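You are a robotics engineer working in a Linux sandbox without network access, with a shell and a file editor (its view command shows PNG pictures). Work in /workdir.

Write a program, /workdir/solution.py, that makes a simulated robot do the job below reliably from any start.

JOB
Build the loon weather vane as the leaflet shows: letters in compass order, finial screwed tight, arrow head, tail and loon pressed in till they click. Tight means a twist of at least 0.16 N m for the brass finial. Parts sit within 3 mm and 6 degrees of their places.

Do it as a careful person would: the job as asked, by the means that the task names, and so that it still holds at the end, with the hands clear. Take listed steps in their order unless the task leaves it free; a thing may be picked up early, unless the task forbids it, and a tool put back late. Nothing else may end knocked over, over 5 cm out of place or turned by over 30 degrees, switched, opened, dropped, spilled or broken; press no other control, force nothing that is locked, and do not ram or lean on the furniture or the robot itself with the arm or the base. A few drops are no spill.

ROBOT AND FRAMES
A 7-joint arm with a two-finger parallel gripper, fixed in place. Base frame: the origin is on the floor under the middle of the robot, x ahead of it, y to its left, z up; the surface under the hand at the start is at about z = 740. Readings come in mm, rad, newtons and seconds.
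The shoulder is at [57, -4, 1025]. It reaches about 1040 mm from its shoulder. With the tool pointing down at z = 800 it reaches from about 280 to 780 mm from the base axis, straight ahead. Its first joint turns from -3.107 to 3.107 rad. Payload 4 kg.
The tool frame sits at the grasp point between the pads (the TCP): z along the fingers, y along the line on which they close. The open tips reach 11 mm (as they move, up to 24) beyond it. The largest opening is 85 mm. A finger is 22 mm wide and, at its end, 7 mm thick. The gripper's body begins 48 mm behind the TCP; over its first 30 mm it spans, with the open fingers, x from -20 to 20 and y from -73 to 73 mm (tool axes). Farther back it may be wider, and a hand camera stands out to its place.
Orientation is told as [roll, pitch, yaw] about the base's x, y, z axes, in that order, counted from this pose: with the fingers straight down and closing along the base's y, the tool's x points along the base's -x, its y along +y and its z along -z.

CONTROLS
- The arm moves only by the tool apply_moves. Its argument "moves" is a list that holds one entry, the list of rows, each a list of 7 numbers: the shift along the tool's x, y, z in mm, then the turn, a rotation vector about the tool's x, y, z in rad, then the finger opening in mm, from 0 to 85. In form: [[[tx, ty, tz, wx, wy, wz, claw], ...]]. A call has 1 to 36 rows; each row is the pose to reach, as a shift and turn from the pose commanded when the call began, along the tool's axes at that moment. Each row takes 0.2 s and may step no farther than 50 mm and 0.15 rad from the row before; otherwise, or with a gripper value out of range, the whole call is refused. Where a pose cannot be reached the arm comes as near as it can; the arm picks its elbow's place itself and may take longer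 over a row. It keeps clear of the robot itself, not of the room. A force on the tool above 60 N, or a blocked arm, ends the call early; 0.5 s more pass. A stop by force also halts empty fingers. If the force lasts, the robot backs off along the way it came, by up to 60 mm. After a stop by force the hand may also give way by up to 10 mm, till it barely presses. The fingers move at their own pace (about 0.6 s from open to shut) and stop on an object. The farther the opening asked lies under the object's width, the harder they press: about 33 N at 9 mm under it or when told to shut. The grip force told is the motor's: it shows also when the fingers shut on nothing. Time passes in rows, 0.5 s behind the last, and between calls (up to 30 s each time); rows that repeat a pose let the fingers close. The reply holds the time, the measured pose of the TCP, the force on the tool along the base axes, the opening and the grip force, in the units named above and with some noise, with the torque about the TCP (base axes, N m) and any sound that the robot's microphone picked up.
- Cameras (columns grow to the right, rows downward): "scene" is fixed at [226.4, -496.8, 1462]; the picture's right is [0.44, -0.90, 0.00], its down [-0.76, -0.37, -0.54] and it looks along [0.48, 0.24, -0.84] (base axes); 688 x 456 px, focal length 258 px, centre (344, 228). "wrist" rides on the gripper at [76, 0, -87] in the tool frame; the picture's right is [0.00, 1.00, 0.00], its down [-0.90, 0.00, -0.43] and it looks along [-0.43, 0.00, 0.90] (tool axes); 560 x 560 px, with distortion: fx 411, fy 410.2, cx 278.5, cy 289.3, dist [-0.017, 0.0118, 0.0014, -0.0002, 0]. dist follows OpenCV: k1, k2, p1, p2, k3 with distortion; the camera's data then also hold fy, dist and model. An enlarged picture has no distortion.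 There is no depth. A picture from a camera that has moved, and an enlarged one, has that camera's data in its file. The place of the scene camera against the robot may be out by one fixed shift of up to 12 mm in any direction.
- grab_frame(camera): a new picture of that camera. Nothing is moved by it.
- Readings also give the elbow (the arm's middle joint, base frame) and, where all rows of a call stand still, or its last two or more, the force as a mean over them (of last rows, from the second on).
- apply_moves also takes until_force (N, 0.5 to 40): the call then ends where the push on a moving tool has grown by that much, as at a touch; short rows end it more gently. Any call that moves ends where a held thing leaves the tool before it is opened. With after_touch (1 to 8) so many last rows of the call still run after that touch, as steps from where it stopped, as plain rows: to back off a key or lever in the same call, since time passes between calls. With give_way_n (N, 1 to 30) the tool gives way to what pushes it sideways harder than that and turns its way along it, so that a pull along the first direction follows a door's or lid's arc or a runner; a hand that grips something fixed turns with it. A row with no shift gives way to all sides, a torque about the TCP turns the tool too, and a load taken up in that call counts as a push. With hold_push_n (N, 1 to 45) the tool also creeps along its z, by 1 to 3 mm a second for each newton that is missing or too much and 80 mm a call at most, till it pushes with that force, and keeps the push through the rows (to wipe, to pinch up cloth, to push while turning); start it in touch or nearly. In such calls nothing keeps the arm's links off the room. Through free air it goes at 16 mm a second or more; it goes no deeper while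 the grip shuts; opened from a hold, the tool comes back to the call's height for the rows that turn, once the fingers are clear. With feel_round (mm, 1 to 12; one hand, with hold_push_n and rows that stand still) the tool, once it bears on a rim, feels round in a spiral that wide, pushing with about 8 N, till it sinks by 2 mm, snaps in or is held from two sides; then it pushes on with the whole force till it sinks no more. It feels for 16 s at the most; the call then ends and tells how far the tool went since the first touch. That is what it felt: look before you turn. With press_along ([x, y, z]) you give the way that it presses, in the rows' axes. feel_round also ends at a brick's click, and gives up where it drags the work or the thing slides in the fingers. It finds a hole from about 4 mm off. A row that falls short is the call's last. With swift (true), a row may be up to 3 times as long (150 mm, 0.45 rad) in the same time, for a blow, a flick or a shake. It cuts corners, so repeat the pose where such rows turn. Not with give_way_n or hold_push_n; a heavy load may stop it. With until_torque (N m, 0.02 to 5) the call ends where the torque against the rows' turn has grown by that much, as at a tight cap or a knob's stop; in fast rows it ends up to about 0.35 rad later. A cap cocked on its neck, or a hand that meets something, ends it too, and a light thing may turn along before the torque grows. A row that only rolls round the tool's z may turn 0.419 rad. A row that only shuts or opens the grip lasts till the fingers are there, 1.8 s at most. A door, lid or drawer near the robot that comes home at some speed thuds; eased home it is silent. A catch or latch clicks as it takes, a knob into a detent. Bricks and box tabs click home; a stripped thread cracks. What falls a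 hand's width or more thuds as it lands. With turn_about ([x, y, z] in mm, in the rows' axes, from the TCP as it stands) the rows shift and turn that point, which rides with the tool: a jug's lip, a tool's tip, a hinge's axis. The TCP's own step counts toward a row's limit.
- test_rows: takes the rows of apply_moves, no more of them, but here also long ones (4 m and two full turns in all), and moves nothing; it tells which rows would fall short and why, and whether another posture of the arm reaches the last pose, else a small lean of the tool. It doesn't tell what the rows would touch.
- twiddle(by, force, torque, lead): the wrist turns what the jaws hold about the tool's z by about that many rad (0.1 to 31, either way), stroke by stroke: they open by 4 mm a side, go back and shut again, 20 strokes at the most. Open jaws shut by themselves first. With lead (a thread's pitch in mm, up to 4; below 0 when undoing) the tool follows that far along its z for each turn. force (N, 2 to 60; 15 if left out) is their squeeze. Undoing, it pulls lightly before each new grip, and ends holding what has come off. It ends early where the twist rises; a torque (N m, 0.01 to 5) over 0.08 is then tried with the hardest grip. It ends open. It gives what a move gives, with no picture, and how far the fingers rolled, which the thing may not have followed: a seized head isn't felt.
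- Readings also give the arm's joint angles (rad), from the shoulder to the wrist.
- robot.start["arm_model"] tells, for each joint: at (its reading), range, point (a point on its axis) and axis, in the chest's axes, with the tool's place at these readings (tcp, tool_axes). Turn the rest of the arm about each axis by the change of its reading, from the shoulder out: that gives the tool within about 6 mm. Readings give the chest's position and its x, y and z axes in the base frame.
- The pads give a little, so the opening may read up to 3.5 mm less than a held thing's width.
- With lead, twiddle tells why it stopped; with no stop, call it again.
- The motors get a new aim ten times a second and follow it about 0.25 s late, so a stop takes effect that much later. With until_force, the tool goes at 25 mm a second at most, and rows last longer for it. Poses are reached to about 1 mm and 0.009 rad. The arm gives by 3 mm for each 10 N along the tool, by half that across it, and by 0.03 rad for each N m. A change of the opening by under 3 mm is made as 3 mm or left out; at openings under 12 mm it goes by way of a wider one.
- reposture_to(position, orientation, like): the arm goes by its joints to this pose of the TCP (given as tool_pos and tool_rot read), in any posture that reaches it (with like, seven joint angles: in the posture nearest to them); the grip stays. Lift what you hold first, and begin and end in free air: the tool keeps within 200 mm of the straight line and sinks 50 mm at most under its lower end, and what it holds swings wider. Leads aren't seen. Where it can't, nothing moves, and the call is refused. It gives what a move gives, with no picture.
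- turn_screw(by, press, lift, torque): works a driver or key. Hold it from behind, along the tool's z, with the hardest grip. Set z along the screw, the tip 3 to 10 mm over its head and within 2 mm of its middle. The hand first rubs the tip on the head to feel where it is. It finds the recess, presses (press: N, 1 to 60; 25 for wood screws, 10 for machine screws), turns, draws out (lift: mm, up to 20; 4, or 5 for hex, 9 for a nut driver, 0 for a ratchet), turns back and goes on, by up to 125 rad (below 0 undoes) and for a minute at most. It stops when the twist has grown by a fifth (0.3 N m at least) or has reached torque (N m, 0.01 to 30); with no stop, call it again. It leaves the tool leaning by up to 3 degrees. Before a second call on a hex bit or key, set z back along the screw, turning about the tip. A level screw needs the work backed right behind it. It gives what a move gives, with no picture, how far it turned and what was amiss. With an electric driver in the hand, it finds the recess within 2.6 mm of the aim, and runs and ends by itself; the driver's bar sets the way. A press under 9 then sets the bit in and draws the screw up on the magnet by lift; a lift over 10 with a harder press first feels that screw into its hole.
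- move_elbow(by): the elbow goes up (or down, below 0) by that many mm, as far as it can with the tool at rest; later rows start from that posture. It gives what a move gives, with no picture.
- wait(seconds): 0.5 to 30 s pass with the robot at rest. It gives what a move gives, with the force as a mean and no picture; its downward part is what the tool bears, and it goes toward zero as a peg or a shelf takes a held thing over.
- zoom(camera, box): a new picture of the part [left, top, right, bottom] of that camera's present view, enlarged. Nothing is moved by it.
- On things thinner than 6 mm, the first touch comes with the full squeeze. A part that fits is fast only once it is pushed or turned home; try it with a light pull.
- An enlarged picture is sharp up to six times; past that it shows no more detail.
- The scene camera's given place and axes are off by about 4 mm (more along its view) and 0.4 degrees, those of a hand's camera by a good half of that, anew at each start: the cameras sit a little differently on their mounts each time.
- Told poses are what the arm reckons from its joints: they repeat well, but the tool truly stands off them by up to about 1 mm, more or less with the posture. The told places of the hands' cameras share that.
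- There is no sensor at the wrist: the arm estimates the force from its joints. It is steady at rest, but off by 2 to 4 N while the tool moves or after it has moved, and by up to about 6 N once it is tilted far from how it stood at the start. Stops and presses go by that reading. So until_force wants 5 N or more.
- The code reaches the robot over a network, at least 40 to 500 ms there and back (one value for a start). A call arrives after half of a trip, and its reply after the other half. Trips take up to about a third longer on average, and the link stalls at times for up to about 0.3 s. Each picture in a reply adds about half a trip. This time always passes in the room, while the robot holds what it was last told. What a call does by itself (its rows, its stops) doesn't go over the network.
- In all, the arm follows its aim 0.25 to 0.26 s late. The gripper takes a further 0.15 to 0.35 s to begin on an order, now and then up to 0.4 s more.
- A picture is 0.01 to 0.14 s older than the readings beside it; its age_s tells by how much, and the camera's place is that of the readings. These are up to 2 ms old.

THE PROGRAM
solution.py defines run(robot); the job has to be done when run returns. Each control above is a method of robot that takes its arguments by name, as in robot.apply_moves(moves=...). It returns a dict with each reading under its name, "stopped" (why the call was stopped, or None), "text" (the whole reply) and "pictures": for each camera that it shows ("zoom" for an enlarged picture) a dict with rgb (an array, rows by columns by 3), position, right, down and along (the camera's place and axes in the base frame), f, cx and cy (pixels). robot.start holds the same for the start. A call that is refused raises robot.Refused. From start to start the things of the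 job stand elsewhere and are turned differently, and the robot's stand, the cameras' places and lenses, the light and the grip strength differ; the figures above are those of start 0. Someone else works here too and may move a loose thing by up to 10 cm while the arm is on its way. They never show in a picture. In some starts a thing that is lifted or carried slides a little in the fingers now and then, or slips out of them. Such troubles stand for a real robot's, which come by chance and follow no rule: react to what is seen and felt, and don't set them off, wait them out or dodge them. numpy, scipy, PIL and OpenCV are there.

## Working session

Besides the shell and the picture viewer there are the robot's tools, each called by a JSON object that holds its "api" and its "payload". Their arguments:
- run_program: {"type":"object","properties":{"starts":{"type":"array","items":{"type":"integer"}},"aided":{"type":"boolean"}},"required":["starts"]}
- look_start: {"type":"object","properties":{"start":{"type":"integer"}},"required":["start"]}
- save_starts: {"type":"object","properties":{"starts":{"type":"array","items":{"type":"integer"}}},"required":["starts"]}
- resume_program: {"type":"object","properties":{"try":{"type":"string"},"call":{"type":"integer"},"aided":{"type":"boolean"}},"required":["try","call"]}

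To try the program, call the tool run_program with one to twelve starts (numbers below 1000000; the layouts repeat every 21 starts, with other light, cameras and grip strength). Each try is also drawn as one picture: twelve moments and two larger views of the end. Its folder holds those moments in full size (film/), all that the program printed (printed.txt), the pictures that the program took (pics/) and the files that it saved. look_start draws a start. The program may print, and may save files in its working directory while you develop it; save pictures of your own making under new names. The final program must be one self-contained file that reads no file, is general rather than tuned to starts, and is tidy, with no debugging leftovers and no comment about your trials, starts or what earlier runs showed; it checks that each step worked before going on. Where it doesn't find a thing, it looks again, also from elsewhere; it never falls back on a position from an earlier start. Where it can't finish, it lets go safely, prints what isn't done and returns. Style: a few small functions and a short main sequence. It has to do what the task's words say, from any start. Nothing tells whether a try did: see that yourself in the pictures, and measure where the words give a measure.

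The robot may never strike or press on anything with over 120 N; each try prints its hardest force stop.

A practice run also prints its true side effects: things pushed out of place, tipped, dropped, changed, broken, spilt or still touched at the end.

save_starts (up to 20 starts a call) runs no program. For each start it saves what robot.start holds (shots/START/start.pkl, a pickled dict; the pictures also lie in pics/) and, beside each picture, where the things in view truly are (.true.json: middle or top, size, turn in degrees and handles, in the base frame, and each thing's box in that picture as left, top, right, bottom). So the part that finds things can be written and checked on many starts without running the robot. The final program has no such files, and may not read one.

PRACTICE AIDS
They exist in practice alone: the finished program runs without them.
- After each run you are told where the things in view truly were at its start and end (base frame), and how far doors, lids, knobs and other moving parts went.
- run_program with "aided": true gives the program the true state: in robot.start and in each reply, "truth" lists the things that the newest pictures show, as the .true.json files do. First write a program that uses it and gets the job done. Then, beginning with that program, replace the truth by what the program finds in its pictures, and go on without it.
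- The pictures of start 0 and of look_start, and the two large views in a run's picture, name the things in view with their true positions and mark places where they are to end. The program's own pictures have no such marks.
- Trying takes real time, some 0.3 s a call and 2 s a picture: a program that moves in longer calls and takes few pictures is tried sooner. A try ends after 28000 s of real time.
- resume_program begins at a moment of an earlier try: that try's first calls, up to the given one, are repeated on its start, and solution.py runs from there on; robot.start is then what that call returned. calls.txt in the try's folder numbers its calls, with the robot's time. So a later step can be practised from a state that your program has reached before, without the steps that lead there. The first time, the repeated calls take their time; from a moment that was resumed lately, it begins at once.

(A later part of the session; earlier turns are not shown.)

```bash
cd /workdir; ls; ls src dev; wc -l src/*.py; cat dev/build.sh; cat src/a_head.py src/b_shapes.py src/c_vision.py
```

```text
__pycache__
dev
pics
runs
shots
solution.py
src
start0
v
dev:
base0.py
build.sh
cal.py
cal2.py
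col.py
corr.pkl
debug.py
hand.py
hand2.py
lay.py
leaf.py
lib.py
m1.py
m2.py
mont.py
mounts.pkl
p1.py
pad.py
pad2.py
pad3.py
pad4.py
pl.py
places.pkl
rect.py
s1.py
s2.py
s3.py
sv.py
t1.py
tb.py
tb2.py
x1.py
x2.py

src:
a_head.py
b_shapes.py
c_vision.py
d_hand.py
e_plan.py
f_arm.py
g_find.py
h_job.py
   82 src/a_head.py
  145 src/b_shapes.py
  173 src/c_vision.py
   99 src/d_hand.py
  227 src/e_plan.py
  134 src/f_arm.py
  253 src/g_find.py
  187 src/h_job.py
 1300 total
#!/bin/bash
# build.sh [extra dev files...]
cd /workdir
{ cat src/[a-z]_*.py; for f in "$@"; do echo; cat dev/$f.py; done; } > solution.py
python -m py_compile solution.py && wc -l solution.py
"""Builds the loon weather vane as its leaflet shows.

Lengths are in mm, angles in rad, poses are 4x4 matrices in the robot's base frame.
"""
import functools
import itertools
from dataclasses import dataclass

import cv2
import numpy as np
from scipy.spatial import ConvexHull, cKDTree
from scipy.spatial.transform import Rotation

PI = np.pi
UP = np.array([0.0, 0.0, 1.0])
TABLE_TOP, TABLE_SIZE = 740.0, (715.0, 1240.0)


class Setback(Exception):
    """A step did not go as planned."""


# ---------------------------------------------------------------- poses

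def shift(x=0.0, y=0.0, z=0.0):
    pose = np.eye(4)
    pose[:3, 3] = x, y, z
    return pose


def turn(axis, angle):
    i, j = {"x": (1, 2), "y": (2, 0), "z": (0, 1)}[axis]
    pose = np.eye(4)
    pose[i, i] = pose[j, j] = np.cos(angle)
    pose[j, i], pose[i, j] = np.sin(angle), -np.sin(angle)
    return pose


def twist(vector):
    """The pose that has this shift and rotation vector."""
    pose = shift(*vector[:3])
    pose[:3, :3] = Rotation.from_rotvec(vector[3:]).as_matrix()
    return pose


def untwist(pose):
    return np.r_[pose[:3, 3], Rotation.from_matrix(pose[:3, :3]).as_rotvec()]


def inverse(pose):
    back = np.eye(4)
    back[:3, :3] = pose[:3, :3].T
    back[:3, 3] = -back[:3, :3] @ pose[:3, 3]
    return back


def apply(pose, points):
    return np.asarray(points, float) @ pose[:3, :3].T + pose[:3, 3]


def unit(vectors):
    return vectors / (np.linalg.norm(vectors, axis=-1, keepdims=True) + 1e-12)


def grid_on(pose, half_x, half_y, cell):
    """Points in rows along the pose's x and columns along its y."""
    xs, ys = np.meshgrid(*[np.arange(-half, half + cell / 2, cell) for half in (half_x, half_y)], indexing="ij")
    return apply(pose, np.stack([xs, ys, 0 * xs], -1))


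def wrap(angle, period=2 * PI):
    return (angle + period / 2) % period - period / 2


def yaw_of(pose):
    return np.arctan2(pose[1, 0], pose[0, 0])


def angle_between(a, b):
    return np.linalg.norm(untwist(inverse(a) @ b)[3:])


# ---------------------------------------------------------------- shapes
# A piece is a stack of rings, each with the same number of corners.

def lathe(profile, sides=32):
    """A round piece about z from its (radius, z) profile."""
    angles = np.arange(sides) * 2 * PI / sides
    return np.array([[(r * np.cos(a), r * np.sin(a), z) for a in angles] for r, z in profile])


def block(profile, x=0.0):
    """A rectangular piece from its (length, width, z) profile."""
    corners = (1, 1), (-1, 1), (-1, -1), (1, -1)
    return np.array([[(x + i * l / 2, j * w / 2, z) for i, j in corners] for l, w, z in profile])


def box(length, width, low, high, x=0.0):
    return block([(0, 0, low), (length, width, low), (length, width, high), (0, 0, high)], x)


def socket(length, width, wall, floor, high, x=0.0):
    outer = length + 2 * wall, width + 2 * wall
    return block([(0, 0, 0), (*outer, 0), (*outer, high), (length, width, high), (length, width, floor),
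                  (0, 0, floor)], x)


def plate(outline, thickness):
    """A flat piece from its convex (x, z) outline."""
    outline = np.array(outline, float)
    middle = np.tile(outline.mean(0), (len(outline), 1))
    layers = (middle, -1), (outline, -1), (outline, 1), (middle, 1)
    return np.array([np.insert(ring, 1, side * thickness / 2, axis=1) for ring, side in layers])


def stroke(x0, z0, x1, z1, width=6.0):
    a, b = np.array([x0, z0], float), np.array([x1, z1], float)
    across = unit(b - a)[::-1] * [-width / 2, width / 2]
    return plate([a - across, b - across, b + across, a + across], 7.6)


def tab(thickness):
    return block([(0, 0, -14), (9.6, thickness - 2.4, -14), (12, thickness, -12.8), (12, thickness, 0), (0, 0, 0)])


def bored(outside, bore):
    """A round piece with a chamfered bore from its outer profile."""
    high = outside[-1][1]
    return lathe([(bore + 1, 0), *outside, (bore + 1, high), (bore, high - 1), (bore, 1), (bore + 1, 0)])


def ball(radius, collar, high, bore):
    angles = np.linspace(-1, 1, 13) * np.arccos(collar / radius)
    belly = [(radius * np.cos(a), high / 2 + radius * np.sin(a)) for a in angles]
    return bored([(collar, 0), *belly, (collar, high)], bore)


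def letter(*strokes):
    return [tab(8), box(22, 9, 0, 7)] + [stroke(*s) for s in strokes]


class Shape:
    """The triangles, edges and surface points of a set of pieces."""

    def __init__(self, pieces):
        self.pieces = pieces
        triangles, edges = [], []
        for rings in pieces:
            beside = np.roll(rings, -1, axis=1)
            a, b, c, d = rings[:-1], beside[:-1], beside[1:], rings[1:]
            areas = np.cross(c - a, d - b)
            normals = unit(areas) * np.sign(np.sum(areas * (a + b + c + d)))
            triangles += [np.stack(corners, -2).reshape(-1, 3, 3) for corners in ((a, b, c), (a, c, d))]
            edges += [np.stack([a, b, normals, np.roll(normals, 1, 0)], -2).reshape(-1, 4, 3),
                      np.stack([a, d, normals, np.roll(normals, 1, 1)], -2).reshape(-1, 4, 3)]
        triangles, edges = np.concatenate(triangles), np.concatenate(edges)
        sides = triangles[:, 1:] - triangles[:, :1]
        self.triangles = triangles[np.linalg.norm(np.cross(sides[:, 0], sides[:, 1]), axis=1) > 1e-6]
        self.edges = edges[np.linalg.norm(edges[:, 1] - edges[:, 0], axis=1) > 1e-6]
        self.corners = np.unique(self.triangles.reshape(-1, 3), axis=0)
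        self.middle = (self.corners.min(0) + self.corners.max(0)) / 2
        self.radius = np.linalg.norm(self.corners - self.middle, axis=1).max()
        self.points = self._surface()

    def _surface(self):
        spacing, points = max(4.0, self.radius / 20), []
        for triangle in self.triangles:
            count = int(np.linalg.norm(triangle - np.roll(triangle, 1, 0), axis=1).max() / spacing) + 1
            i, j = np.triu_indices(count + 1)
            points.append(np.c_[i, j - i, count - j] @ triangle / count)
        points = np.concatenate(points)
        return points[np.unique(np.round(points / spacing), axis=0, return_index=True)[1]]


CROSS_REACH = 98.0
ORNAMENT_PLACES = {"tail": -135.0, "loon": 75.0, "head": 135.0}
CROSS_ARM = [box(76, 10, 4, 16, x=50.3), socket(12.8, 8.8, 3.5, 3, 20, x=CROSS_REACH)]
SHAPES = {name: Shape(pieces) for name, pieces in {
    "mast": [box(160, 160, 0, 8), lathe([(0, 8), (42, 8), (20, 20), (14, 40), (0, 40)]),
             block([(0, 0, 40), (12, 12, 40), (12, 12, 106), (8, 8, 111), (0, 0, 111)]),
             lathe([(0, 106), (5, 106), (5, 223.5), (3.5, 225), (2.9, 225), (2.9, 235.8), (2, 237), (0, 237)], 16)],
    "large ball": [ball(27, 15, 51, 9)],
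    "cross": [block([(12.8, 12.8, 0), (24.8, 24.8, 0), (24.8, 24.8, 20), (12.8, 12.8, 20), (12.8, 12.8, 0)])]
    + [apply(turn("z", k * PI / 2), piece) for k in range(4) for piece in CROSS_ARM],
    "N": letter((-14, 7, -14, 47), (14, 7, 14, 47), (-14, 45, 14, 9)),
    "E": letter((-14, 7, -14, 47), (-17, 10, 17, 10), (-17, 27, 11, 27), (-17, 44, 17, 44)),
    "S": letter((-17, 10, 14, 10), (14, 9, 14, 28), (-14, 27, 14, 27), (-14, 26, -14, 45), (-14, 44, 17, 44)),
    "W": letter((-20, 47, -10.5, 7), (-10.5, 7, 0, 37), (0, 37, 10.5, 7), (10.5, 7, 20, 47)),
    "small ball": [ball(19, 12, 35, 5.5)],
    "sleeve": [bored([(9.6, 0), (10, 0.4), (10, 40.6), (9.6, 41)], 5.5)],
    "shaft": [bored([(12, 0), (12, 28)], 5.5), box(114, 8, 5, 15, x=-68.5), box(54, 8, 5, 15, x=38.5),
              box(41, 8, 5, 15, x=105)] + [socket(12.6, 6.6, 3.5, 3, 20, x) for x in ORNAMENT_PLACES.values()],
    "ring": [bored([(10.6, 0), (11, 0.4), (11, 8.6), (10.6, 9)], 5.5)],
    "finial": [lathe([(0, 13), (3, 13), (3, 0.8), (3.8, 0), (8.5, 0), (9, 0.5), (9, 12), (9.5, 12), (13.8, 15.5),
                      (13.8, 27), (5, 34), (0.8, 46), (0, 46)], 24)],
    "tail": [tab(6), box(18, 10, 0, 8), box(4, 8, 1, 8, x=-10.5),
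             plate([(-11.5, -10), (-11.5, 6.5), (-28, 15), (-67, 15), (-53, -10)], 8),
             plate([(-11.5, -10), (-11.5, -26.5), (-28, -35), (-67, -35), (-53, -10)], 8)],
    "loon": [tab(6), box(18, 10, 0, 8),
             plate([(-46, 13), (-36, 8), (22, 8), (28, 14), (24, 22), (4, 28), (-18, 27), (-36, 20)], 12),
             plate([(13, 22), (26, 20), (24, 38), (13, 38)], 10),
             plate([(11, 38), (26, 36), (33, 41), (28, 49), (19, 51), (12, 47)], 11),
             plate([(30, 38), (48, 42), (30, 45)], 5)],
    "head": [tab(6), box(18, 10, 0, 8), box(4, 8, 1, 8, x=10.5), plate([(11.5, -32.5), (57, -10), (11.5, 12.5)], 8)],
    "leaflet": [apply(shift(0, -95, 1) @ turn("x", -0.47), box(420, 2, 0, 297)), box(420, 193, 0, 2)],
    "letter stand": [box(70, 44, -24, -14), box(24, 20, -14, 0)],
    "ornament stand": [box(100, 44, -46, -36), box(21, 15, -36, 0)],
}.items()}
STACK = {"large ball": 40, "cross": 91, "small ball": 111, "sleeve": 146, "shaft": 187, "ring": 215, "finial": 225}
MAST_TOP, TAB_LENGTH, SOCKET_TOP = 237.0, 14.0, 20.0
ORDER = ("large ball", "cross", *"WSEN", "small ball", "sleeve", "shaft", "ring", "finial", "tail", "loon", "head")
STANDS = {**dict.fromkeys("NESW", "letter stand"), **dict.fromkeys(ORNAMENT_PLACES, "ornament stand")}
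HOSTS = {**dict.fromkeys(STACK, "mast"), **dict.fromkeys("NESW", "cross"), **dict.fromkeys(ORNAMENT_PLACES, "shaft")}
ROUND = ("large ball", "small ball", "sleeve", "ring", "finial")
TURNS = {"mast": 4, "cross": 4, **dict.fromkeys(ROUND, 24)}


def middle_of(name, pose):
    return apply(pose, SHAPES[name].middle)


def turned_alike(name, pose):
    """The poses in which the part looks the same."""
    count = TURNS.get(name, 1)
    return [pose @ turn("z", 2 * PI * k / count) for k in range(count)]


# ---------------------------------------------------------------- fitting shapes to pictures

class View:
    """An undistorted picture with its camera's pose, in whatever frame the fitted poses use."""

    def __init__(self, rgb, camera, focal, centre):
        self.rgb, self.camera, self.focal, self.centre = rgb, camera, focal, np.array(centre)
        self.eye = camera[:3, 3]
        self.screens = np.empty((0, 3, 3))

    def tone(self):
        return cv2.GaussianBlur(np.log(self.rgb.astype(np.float32) + 20), (0, 0), 1.0)

    def project(self, points):
        local = (points - self.eye) @ self.camera[:3, :3]
        return self.centre + self.focal * local[..., :2] / np.maximum(local[..., 2:], 1.0)

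    def scale(self, point):
        """Pixels per mm at this point."""
        return self.focal / max((point - self.eye) @ self.camera[:3, 2], 1.0)

    def shows(self, points, border=2):
        pixels = self.project(points)
        return np.all((pixels > border) & (pixels < np.array(self.rgb.shape[1::-1]) - 1 - border), axis=-1)

    def on_level(self, pixels, z):
        rays = np.concatenate([(pixels - self.centre) / self.focal, np.ones_like(pixels[..., :1])], -1)
        rays = rays @ self.camera[:3, :3].T
        return self.eye + rays * (z - self.eye[2]) / rays[..., 2:]


def sample(image, pixels):
    pixels = pixels.astype(np.float32)
    return cv2.remap(image, pixels[..., 0], pixels[..., 1], cv2.INTER_LINEAR, borderMode=cv2.BORDER_REPLICATE)


def hidden(view, points, triangles):
    """Which points lie behind one of the triangles."""
    pixels, spots = view.project(triangles), view.project(points)
    corners = triangles[np.all((pixels.max(1) > spots.min(0)) & (pixels.min(1) < spots.max(0)), axis=1)] - view.eye
    corners = corners[np.abs(np.linalg.det(corners)) > 1e-3]
    rays = points - view.eye
    rays = rays - 0.6 * unit(rays)
    weights = (np.linalg.inv(corners.transpose(0, 2, 1)).reshape(-1, 3) @ rays.T).reshape(-1, 3, len(points))
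    return ((weights.min(1) > 1e-7) & (weights.sum(1) > 1)).any(0)


def outline(shape, pose, view, count=500):
    """Points on the shape's outlines and sharp edges that the view shows, and their directions, in its frame."""
    a, b, left, right = shape.edges.transpose(1, 0, 2)
    sight = apply(inverse(pose), view.eye) - a
    front = np.sum(left * sight, 1) > 0, np.sum(right * sight, 1) > 0
    keep = (front[0] != front[1]) | (front[0] & (np.sum(left * right, 1) < 0.8))
    a, b = a[keep], b[keep]
    lengths = np.linalg.norm(view.project(apply(pose, b)) - view.project(apply(pose, a)), axis=1)
    ends = np.cumsum(lengths)
    along = (np.arange(6 * count) + 0.5) * ends[-1] / (6 * count)
    index = np.searchsorted(ends, along)
    points = b[index] - (b - a)[index] * ((ends[index] - along) / lengths[index])[:, None]
    shown = np.flatnonzero(view.shows(apply(pose, points), 6))
    shown = shown[::len(shown) // count + 1]
    if len(shown):
        screens = np.concatenate([apply(pose, shape.triangles), view.screens])
        shown = shown[~hidden(view, apply(pose, points[shown]), screens)]
    return points[shown], unit(b - a)[index[shown]]


def across_edges(view, pose, points, directions):
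    """The pixels of edge points and the picture's directions across the edges."""
    pixels = view.project(apply(pose, points))
    along = unit(view.project(apply(pose, points + 0.1 * directions)) - pixels)
    return pixels, along[:, ::-1] * [1, -1]


def contrast(view, pixels, normals, reach):
    """The change of colour across each edge, for each whole pixel from -reach to reach."""
    steps = np.arange(-reach - 1, reach + 2)[None, :, None] * normals[:, None]
    sideways = (normals[:, ::-1] * [1, -1])[:, None]
    tone = sum(sample(view.tone, pixels[:, None] + steps + k * sideways) for k in (-1.5, 0, 1.5)) / 3
    return np.linalg.norm(tone[:, 2:] - tone[:, :-2], axis=-1)


def nearest_edges(view, pixels, normals, reach):
    """How far off the nearest clear edge lies for each point, in pixels, and how clear it is."""
    size = int(np.ceil(reach)) + 1
    change = contrast(view, pixels, normals, size)
    before, here, after = change[:, :-2], change[:, 1:-1], change[:, 2:]
    offsets = np.arange(1 - size, size) + (after - before) / (2 * np.maximum(2 * here - before - after, 1e-6))
    peaks = (here >= before) & (here > after)
    clarity = np.where(peaks, here / (here + 0.12) * np.exp(-(np.clip(offsets, -99, 99) / reach) ** 2), 0)
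    best = np.arange(len(pixels)), clarity.argmax(1)
    return np.where(peaks, offsets, 0)[best], np.where(peaks & (here > 0.035), here / (here + 0.12), 0)[best]


def nudged(pose, frame, vector):
    """The pose shifted and turned by a twist that is given in this frame."""
    return frame @ twist(vector) @ inverse(frame) @ pose


def edge_motion(view, points, normals, frame):
    """How each edge moves across itself in the picture for the six parts of a twist in the frame."""
    axes = frame[:3, :3].T
    steps = [*axes, *(np.cross(axis, points - frame[:3, 3]) for axis in axes)]
    pixels = view.project(points)
    return np.stack([np.sum((view.project(points + 1e-4 * step) - pixels) * normals, 1) for step in steps], 1) / 1e-4


def rough_fit(shape, pose, views, spread, frame):
    """The pose within +-spread at which most edges find an edge in the pictures, and their share of the votes."""
    edges = [(view, *outline(shape, pose, view, 300)) for view in views]
    edges = [(view, *across_edges(view, pose, points, directions), apply(pose, points))
             for view, points, directions in edges if len(points) > 4]
    if not edges:
        return pose, 0.0
    lever = np.linalg.norm(np.concatenate([points for *_, points in edges]) - frame[:3, 3], axis=1).max()
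    levers, grain = np.array([1, 1, 1, lever, lever, lever]), 0.35
    while np.prod(2 * np.round(spread * levers / grain) + 1) > 12000:
        grain *= 1.1
    counts = np.round(spread * levers / grain)
    grid = np.array(list(itertools.product(*[np.arange(-n, n + 1) * grain / l for n, l in zip(counts, levers)])))
    votes = []
    for view, pixels, normals, points in edges:
        moves = edge_motion(view, points, normals, frame).astype(np.float32) @ grid.T.astype(np.float32)
        reach = int(np.abs(moves).max()) + 2
        change = contrast(view, pixels, normals, reach)
        width = 2 * int(0.5 * grain * view.scale(frame[:3, 3])) + 3
        clarity = cv2.dilate(change ** 2 / (change ** 2 + 0.01), np.ones((1, width)))
        votes.append(np.take_along_axis(clarity, (moves + reach + 0.5).astype(int), 1))
    votes = np.concatenate(votes).mean(0) * (1 - 0.02 * np.sum((grid / np.maximum(spread, 1e-9)) ** 2, 1))
    return nudged(pose, frame, grid[votes.argmax()]), votes.max()


def fine_fit(shape, pose, views, spread, frame):
    """Draws the shape onto the pictures' edges; gives the pose and the share of its edges that were found."""
    stiffness = np.diag(1 / np.maximum(spread, 1e-6) ** 2)
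    total, found = np.zeros(6), [np.zeros(1)]
    for reach in (1.2, 0.8, 0.5, 0.35):
        edges = [(view, *outline(shape, pose, view)) for view in views]
        for _ in range(2):
            normal, pull, found = stiffness.copy(), -stiffness @ total, [np.zeros(1)]
            for view, points, directions in edges:
                if len(points) < 5:
                    continue
                scale = view.scale(apply(pose, points.mean(0)))
                width = max(reach * scale, 1.5)
                pixels, normals = across_edges(view, pose, points, directions)
                offsets, clarity = nearest_edges(view, pixels, normals, width)
                motion = edge_motion(view, apply(pose, points), normals, frame)
                weights = clarity / (1 + (2 * offsets / width) ** 2) ** 2 / scale ** 2 * 300 / max(len(points), 100)
                normal += motion.T @ (motion * weights[:, None])
                pull += motion.T @ (weights * offsets)
                found.append((clarity > 0.35) & (np.abs(offsets) < width))
            step = np.linalg.solve(normal, pull)
            pose, total = nudged(pose, frame, step), total + step
    return pose, np.concatenate(found).mean()


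def fit(shape, pose, views, spread, frame=None):
    """Searches within +-spread, the limits of a twist in the frame; gives the pose and the share of edges found."""
    frame = shift(*apply(pose, shape.middle)) if frame is None else frame
    spread = np.array(spread, float)
    near = np.r_[spread[:3], np.minimum(spread[3:], 0.13)]
    search = near * (near * [1, 1, 1, *[min(shape.radius, 60)] * 3] > 1)
    if search.any():
        counts = np.ceil(np.round((spread - near)[3:] / 0.26, 3))
        starts = list(itertools.product(*[np.arange(-count, count + 1) * 0.26 for count in counts]))
        poses, votes = zip(*[rough_fit(shape, nudged(pose, frame, (0, 0, 0, *start)), views, search, frame)
                             for start in starts])
        pose = poses[np.argmax(votes * (1 - 0.1 * np.linalg.norm(starts, axis=1)))]
    return fine_fit(shape, pose, views, near, frame)
```

```bash
cd /workdir; cat src/d_hand.py src/e_plan.py
```

```text
# ---------------------------------------------------------------- the robot's build

SHOULDER = np.array([60.0, 0.0, 1025.0])
UPPER_ARM, FOREARM, WRIST = 420.8, 314.3, 309.5
EASY_REACH = 728.0
JOINT_RANGES = np.array([(-2.9, 2.9), (-0.75, 2.1), (0.1, 2.48), (-2.7, 2.7), (0.3, 2.0), (-2.95, 2.95)])
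WIDEST, CAMERA_TILT = 85.0, 0.446


def aimed(heading, lean):
    """The tool with its camera towards heading and its fingers leaning that way from straight down."""
    return turn("z", heading) @ turn("y", -lean) @ turn("x", PI)


def azimuth(point):
    return np.arctan2(point[1] - SHOULDER[1], point[0] - SHOULDER[0])


def joints_for(pose):
    """The angles of all joints but the third, which stays at zero so that the elbow is up."""
    wrist = apply(pose, (0, 0, -WRIST)) - SHOULDER
    bend = np.arccos(np.clip((wrist @ wrist - UPPER_ARM ** 2 - FOREARM ** 2) / (2 * UPPER_ARM * FOREARM), -1, 1))
    swing = np.arctan2(wrist[1], wrist[0])
    slope = np.arctan2(np.hypot(*wrist[:2]), wrist[2])
    slope -= np.arctan2(FOREARM * np.sin(bend), UPPER_ARM + FOREARM * np.cos(bend))
    rest = turn("y", -slope - bend) @ turn("z", -swing) @ pose @ turn("z", PI)
    return np.array([swing, slope, bend, -np.arctan2(rest[1, 2], rest[0, 2]), np.arccos(np.clip(rest[2, 2], -1, 1)),
                     -np.arctan2(rest[2, 1], -rest[2, 0])])


def links_at(joints):
    """The poses of the elbow, the wrist and the tool."""
    elbow = shift(*SHOULDER) @ turn("z", joints[0]) @ turn("y", joints[1]) @ shift(z=UPPER_ARM)
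    wrist = elbow @ turn("y", joints[2]) @ shift(z=FOREARM)
    return elbow, wrist, wrist @ turn("z", -joints[3]) @ turn("y", joints[4]) @ turn("z", PI - joints[5]) @ shift(z=WRIST)


def leeway(pose):
    """How far the joints stay from the ends of their ranges; below zero where the pose is out of reach."""
    joints = joints_for(pose)
    return np.minimum(joints - JOINT_RANGES[:, 0], JOINT_RANGES[:, 1] - joints).min()


def tip_at(opening):
    """How far the fingertips, which swing on links, reach beyond the tool's origin."""
    return np.sqrt(57.5 ** 2 - (opening / 2 - 6) ** 2) - 33.5


class Bodies:
    """Convex bodies, each given by points on it."""

    def __init__(self, groups):
        hulls = [ConvexHull(points) for points in groups]
        planes = [np.unique(hull.equations.round(4), axis=0) for hull in hulls]
        self.groups, self.planes = groups, np.concatenate(planes).astype(np.float32)
        self.splits = np.cumsum([len(p) for p in planes[:-1]])
        self.triangles = np.concatenate([hull.points[hull.simplices] for hull in hulls])
        self.corners = np.concatenate([hull.points[hull.vertices] for hull in hulls])

    def distances(self, points, most):
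        near = np.all((points > self.corners.min(0) - most) & (points < self.corners.max(0) + most), axis=1)
        heights = self.planes[:, :3] @ points[near].T.astype(np.float32) + self.planes[:, 3:]
        distances = np.full(len(points), most)
        distances[near] = np.min([body.max(0) for body in np.split(heights, self.splits)], axis=0, initial=most)
        return distances


def corners_of(xs, ys, zs):
    return np.array(list(itertools.product(xs, ys, zs)), float)


@functools.lru_cache(maxsize=None)
def fingers_at(opening):
    y, tip = opening / 2, tip_at(opening)
    finger = [corners_of((-11, 11), (y, y + 7.5), (tip - 37.5, tip)),
              corners_of((-8, 8), (y + 6, y + 13), (tip - 40, tip - 8)),
              np.r_[corners_of((-14, 14), (y + 1, y + 14), (tip - 39,)), corners_of((-14, 14), (y + 32,), (tip - 48,)),
                    corners_of((-20, 20), (7, 20), (-80,)), corners_of((-14, 14), (69,), (tip - 82, tip - 106))]]
    return Bodies(finger + [points * (1, -1, 1) for points in finger])


@functools.lru_cache(maxsize=None)
def hand_at(opening):
    palm = np.r_[corners_of((-20, 20), (-30, 30), (-60,)), lathe([(40, -95), (40, -140)], 8).reshape(-1, 3)]
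    camera = apply(shift(76, 0, -87) @ turn("y", -CAMERA_TILT), corners_of((-15, 15), (-15, 15), (-32, 1)))
    fittings = [corners_of((0, 72), (-8, 8), (-126, -102)), corners_of((-60, 0), (-18, 18), (-130, -80)),
                corners_of((0, 76), (-47, 47), (-175, -138))]
    wrist = lathe([(49, -135), (49, -360)], 8).reshape(-1, 3)
    return Bodies(fingers_at(opening).groups + fittings + [palm, camera, wrist])


def finger_pads(opening):
    """The two pads, each a rubber face on a metal plate, for finding the camera's place on the hand."""
    arc, tip = np.linspace(0, PI / 2, 6), tip_at(opening)
    side = np.r_[[(11, tip - 37.5)], np.c_[6.2 + 4.8 * np.cos(arc), tip - 4.8 + 4.8 * np.sin(arc)]]
    return Shape([plate(np.r_[side, side[::-1] * (-1, 1)], thickness) + (0, way * (opening / 2 + y), 0)
                  for way in (-1, 1) for thickness, y in ((1.5, 0.75), (5, 4))])


# ---------------------------------------------------------------- choosing grasps and routes

FINGER_ROOM, RELEASE_ROOM, STANDOFF, RETREAT = 14, 8, 75, 40


def solids(things, without=None):
    """The shape and pose of each thing on the table."""
    return [(SHAPES[name.split(":")[0]], pose) for name, pose in things.items() if name not in (without, "table")]


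class Obstacles:
    """The things that have been seen, the table's top, and the wall and fence beyond the table's edges."""

    def __init__(self, things, without=None):
        clouds = [np.full((1, 3), 1e4)] + [apply(pose, shape.points) for shape, pose in solids(things, without)]
        self.points, self.firsts = np.concatenate(clouds), np.cumsum([0] + [len(cloud) for cloud in clouds[:-1]])
        self.to_table = inverse(things["table"])

    def room_gaps(self, tool, bodies):
        """How near the bodies come to the wall, the fence and the table's top."""
        corners = apply(self.to_table @ tool, bodies.corners)
        return np.r_[np.array(TABLE_SIZE) / 2 - corners[:, :2].max(0), corners[:, 2].min()]

    def gaps(self, tool, bodies, most=30.0):
        """How near the bodies and the forearm come to each obstacle; the last is the table's top."""
        distances = bodies.distances(apply(inverse(tool), self.points), most)
        along = apply(inverse(links_at(joints_for(tool))[1]), self.points)
        along[:, 2] -= np.clip(along[:, 2], -FOREARM, 0)
        distances = np.minimum(distances, np.sqrt(np.einsum("ij,ij->i", along, along)) - 55)
        return np.r_[np.minimum.reduceat(distances, self.firsts), self.room_gaps(tool, bodies)]

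    def strain(self, tools, bodies):
        """A cost for the arm's posture at these poses; infinite where one is out of reach or outside the room."""
        if self.room_gaps(tools[0], bodies).min() < 1.4 or leeway(tools[0]) <= 0:
            return np.inf
        spare = min(leeway(tool) for tool in tools)
        return max(1 - spare / 0.4, 0) ** 2 if spare > 0 else np.inf

    def crowding(self, tools, bodies):
        """A cost for how near to things these poses are; infinite where one touches something."""
        gaps = np.inf
        for tool in tools:
            gaps = np.minimum(gaps, self.gaps(tool, bodies))
            if gaps.min() < 1.0:
                return np.inf
        return np.sum(np.maximum(1 - gaps[:-1] / 25, 0) ** 3)

    def easiest(self, options, bodies, limit=np.inf):
        """The cost and the choice of the easiest option; each is a choice, its own cost and the poses it needs."""
        best = limit, None
        options = [(cost + self.strain(tools, bodies), choice, tools) for choice, cost, tools in options]
        for cost, choice, tools in sorted(options, key=lambda option: option[0]):
            if cost < best[0]:
                best = min(best, (cost + self.crowding(tools, bodies), choice), key=lambda option: option[0])
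        return best


@dataclass
class Pinch:
    """Where the pads may take a part: width, point, the hand's headings, its best lean, the deepest grip, a cost."""
    width: float
    point: tuple
    headings: tuple
    lean: float = 0.0
    depth: float = 17.0
    cost: float = 0.0


@dataclass
class Grasp:
    tool: np.ndarray
    width: int
    cost: float


FACES, EDGES = (0, PI), (PI / 2, -PI / 2)
PINCHES = {
    "large ball": [Pinch(53, (0, 0, 25.5), (0,), 0.7, 11)],
    "cross": [Pinch(10, (x, 0, 12), FACES, 0, 10, x / 80) for x in (30, 48, 66)],
    **{name: [Pinch(8, (0, 0, 28), FACES), Pinch(width, (0, 0, z), EDGES, cost=1.5)]
       for name, width, z in (("N", 34, 28), ("E", 34, 28), ("S", 34, 28), ("W", 46, 42))},
    "small ball": [Pinch(37, (0, 0, 17.5), (0,), 0.5, 11)],
    "sleeve": [Pinch(20, (0, 0, 26), (0,), 0.4)],
    "shaft": [Pinch(8, (x, 0, 11), FACES, 0, 8.5) for x in (-29, 29)],
    "ring": [Pinch(22, (0, 0, 7), (0,), 0, 5.5)],
    "finial": [Pinch(27, (0, 0, 21), (0,))],
    "tail": [Pinch(10, (0, 0, 6), FACES, 0, 4.5)],
    "loon": [Pinch(12, (0, 0, 20), FACES, 0, 11)],
    "head": [Pinch(10, (0, 0, 6), FACES, 0, 4.5)],
}


@functools.lru_cache(maxsize=None)
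def grasps_of(name):
    """The grasps that leave the hand clear of the part itself, the best first."""
    grasps = []
    for pinch in PINCHES[name]:
        for heading, lean, less in itertools.product(pinch.headings, np.arange(-12, 13) * 0.13, (0, 2, 4.5, 8, 12)):
            tool = shift(*pinch.point) @ aimed(heading, lean) @ shift(z=pinch.depth - less - tip_at(pinch.width))
            cost = pinch.cost + 0.5 * abs(lean - pinch.lean) + max(-lean, 0) + 1.2 * less / pinch.depth
            gaps = hand_at(pinch.width + RELEASE_ROOM).distances(apply(inverse(tool), SHAPES[name].points), 5.0)
            if pinch.depth - less > 2 and gaps.min() > 0:
                grasps.append(Grasp(tool, pinch.width, cost))
    return sorted(grasps, key=lambda grasp: grasp.cost)


def backed_off(tool, distance):
    return tool @ shift(z=-distance)


def picking(obstacles, poses, grasp, limit=np.inf):
    """The cost of taking a part with this grasp, and the best of its alike poses to take it by."""
    tools = [pose @ grasp.tool for pose in poses]
    options = [(pose, 3 * abs(tool[2, 1]), [tool, backed_off(tool, 30), backed_off(tool, STANDOFF), shift(z=35) @ tool])
               for pose, tool in zip(poses, tools)]
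    return obstacles.easiest(options, hand_at(min(grasp.width + FINGER_ROOM, WIDEST)), limit)


def placing(obstacles, seats, grasp, rise, limit=np.inf):
    """The cost of lowering a part by rise with this grasp and letting go, and the best of the seats for it."""
    heights, tools = np.linspace(0, rise, 2 + int(rise / 50)), [seat @ grasp.tool for seat in seats]
    options = [(seat, 3 * abs(tool[2, 1]), [shift(z=z) @ tool for z in heights] + [
        backed_off(tool, RETREAT / 2), backed_off(tool, RETREAT)]) for seat, tool in zip(seats, tools)]
    return obstacles.easiest(options, hand_at(min(grasp.width + RELEASE_ROOM, WIDEST)), limit)


@dataclass
class Move:
    """How a part is taken from the pose in which it lies and brought to one of the seats."""
    cost: float
    grasp: Grasp
    pose: np.ndarray
    seats: list


def choose_move(things, name, seats, rise, grasps=None):
    """The easiest move that lowers the part by rise onto one of the seats, if there is any."""
    obstacles, poses, best = Obstacles(things, name), turned_alike(name, things[name]), None
    for grasp in grasps or grasps_of(name):
        limit = (best.cost if best else np.inf) - grasp.cost
        if limit <= 0:
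            break
        taking, pose = picking(obstacles, poses, grasp, limit)
        if pose is not None:
            setting, seat = placing(obstacles, seats, grasp, rise, limit - taking)
            if seat is not None:
                best = Move(grasp.cost + taking + setting, grasp, pose, seats)
    return best


def free_places(things, name):
    """The places on the table that are in easy reach and farthest from all things."""
    points = Obstacles(things, name).points
    spots = grid_on(things["table"], TABLE_SIZE[0] / 2 - 70, TABLE_SIZE[1] / 2 - 120, 20).reshape(-1, 3)
    room = cKDTree(points[:, :2]).query(spots[:, :2])[0]
    needed = np.linalg.norm(SHAPES[name].corners[:, :2], axis=1).max() + 15
    merit = np.minimum(room, needed + 80) - 0.25 * np.abs(np.linalg.norm((spots - SHOULDER)[:, :2], axis=1) - 560)
    places = []
    for spot in spots[room > needed][np.argsort(-merit[room > needed])]:
        if len(places) < 3 and all(np.linalg.norm(spot - place) > 150 for place in places):
            places.append(spot)
    return places


def choose_detour(things, name, goes_on):
    """A move to a free place, where the part stands upright or lies turned so that goes_on(things) holds."""
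    places, pose = free_places(things, name), things[name]
    upright = [shift(*place) for place in places if name not in STANDS]
    as_it_lies = shift(*-middle_of(name, pose)[:2], -TABLE_TOP) @ pose
    stops = [stop @ turn("z", k * PI / 6) for stop in upright for k in range(max(12 // TURNS.get(name, 1), 1))]
    if pose[2, 2] < 0.9:
        stops += [shift(*place) @ turn("z", k * PI / 6) @ as_it_lies for place in places for k in range(12)]
    for stop in stops:
        later, seats = {**things, name: stop}, turned_alike(name, stop)
        stands_up = stop[2, 2] < 0.9 and any(choose_move(later, name, turned_alike(name, u), 25) for u in upright[:1])
        move = (stands_up or goes_on(later)) and choose_move(things, name, seats, 25)
        if move:
            return move
    raise Setback(f"the {name} lies where no grasp leads on")


def between(start, goal, step=45.0, angle=0.14):
    """The poses of a straight move, without its start."""
    change = untwist(inverse(start) @ goal)
    count = int(max(np.linalg.norm(change[:3]) / step, np.linalg.norm(change[3:]) / angle)) + 1
    return [start @ twist(change * k / count) for k in range(1, count + 1)]


def raised(tool, height):
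    """The pose lifted to this height and drawn towards the shoulder as far as the reach demands."""
    tool = shift(z=max(height - tool[2, 3], 0)) @ tool
    wrist = apply(tool, (0, 0, -WRIST)) - SHOULDER
    excess = np.hypot(*wrist[:2]) - np.sqrt(EASY_REACH ** 2 - wrist[2] ** 2)
    return shift(*-max(excess, 0) * unit(wrist[:2])) @ tool


def climb(tool, height):
    return [raised(tool, z) for z in np.linspace(tool[2, 3], height, 2 + int(abs(height - tool[2, 3]) / 35))[1:]
            if z > tool[2, 3]]


def sweep(start, goal):
    """The poses of a move in which all joints turn evenly, with both ends."""
    first, last = joints_for(start), joints_for(goal)
    for count in itertools.count(int(np.abs(last - first).max() / 0.14) + 2):
        tools = [links_at(joints)[2] for joints in np.linspace(first, last, count)]
        if all(len(between(a, b)) == 1 for a, b in zip(tools, tools[1:])):
            return tools


def find_route(obstacles, bodies, start, goal):
    """The lowest way up, across and down that keeps clear of everything, or else the clearest one."""
    wanted = np.minimum(np.minimum(obstacles.gaps(start, bodies), obstacles.gaps(goal, bodies)) - 1, 25)
    near = np.linalg.norm(start[:3, 3] - goal[:3, 3]) < 120
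    routes = []
    for height in np.arange(0 if near else 6, 13) * 35 - obstacles.to_table[2, 3]:
        up, down = [start] + climb(start, height), [goal] + climb(goal, height)
        route = up[1:-1] + sweep(up[-1], down[-1]) + down[-2::-1]
        routes.append((min(np.min(obstacles.gaps(tool, bodies) - wanted) for tool in route), route))
        if routes[-1][0] >= 0:
            break
    shortfall, route = max(routes, key=lambda route: route[0])
    if min(obstacles.gaps(tool, bodies).min() for tool in route) < min(wanted.min(), 3):
        raise Setback("no clear way for the arm")
    return route
```

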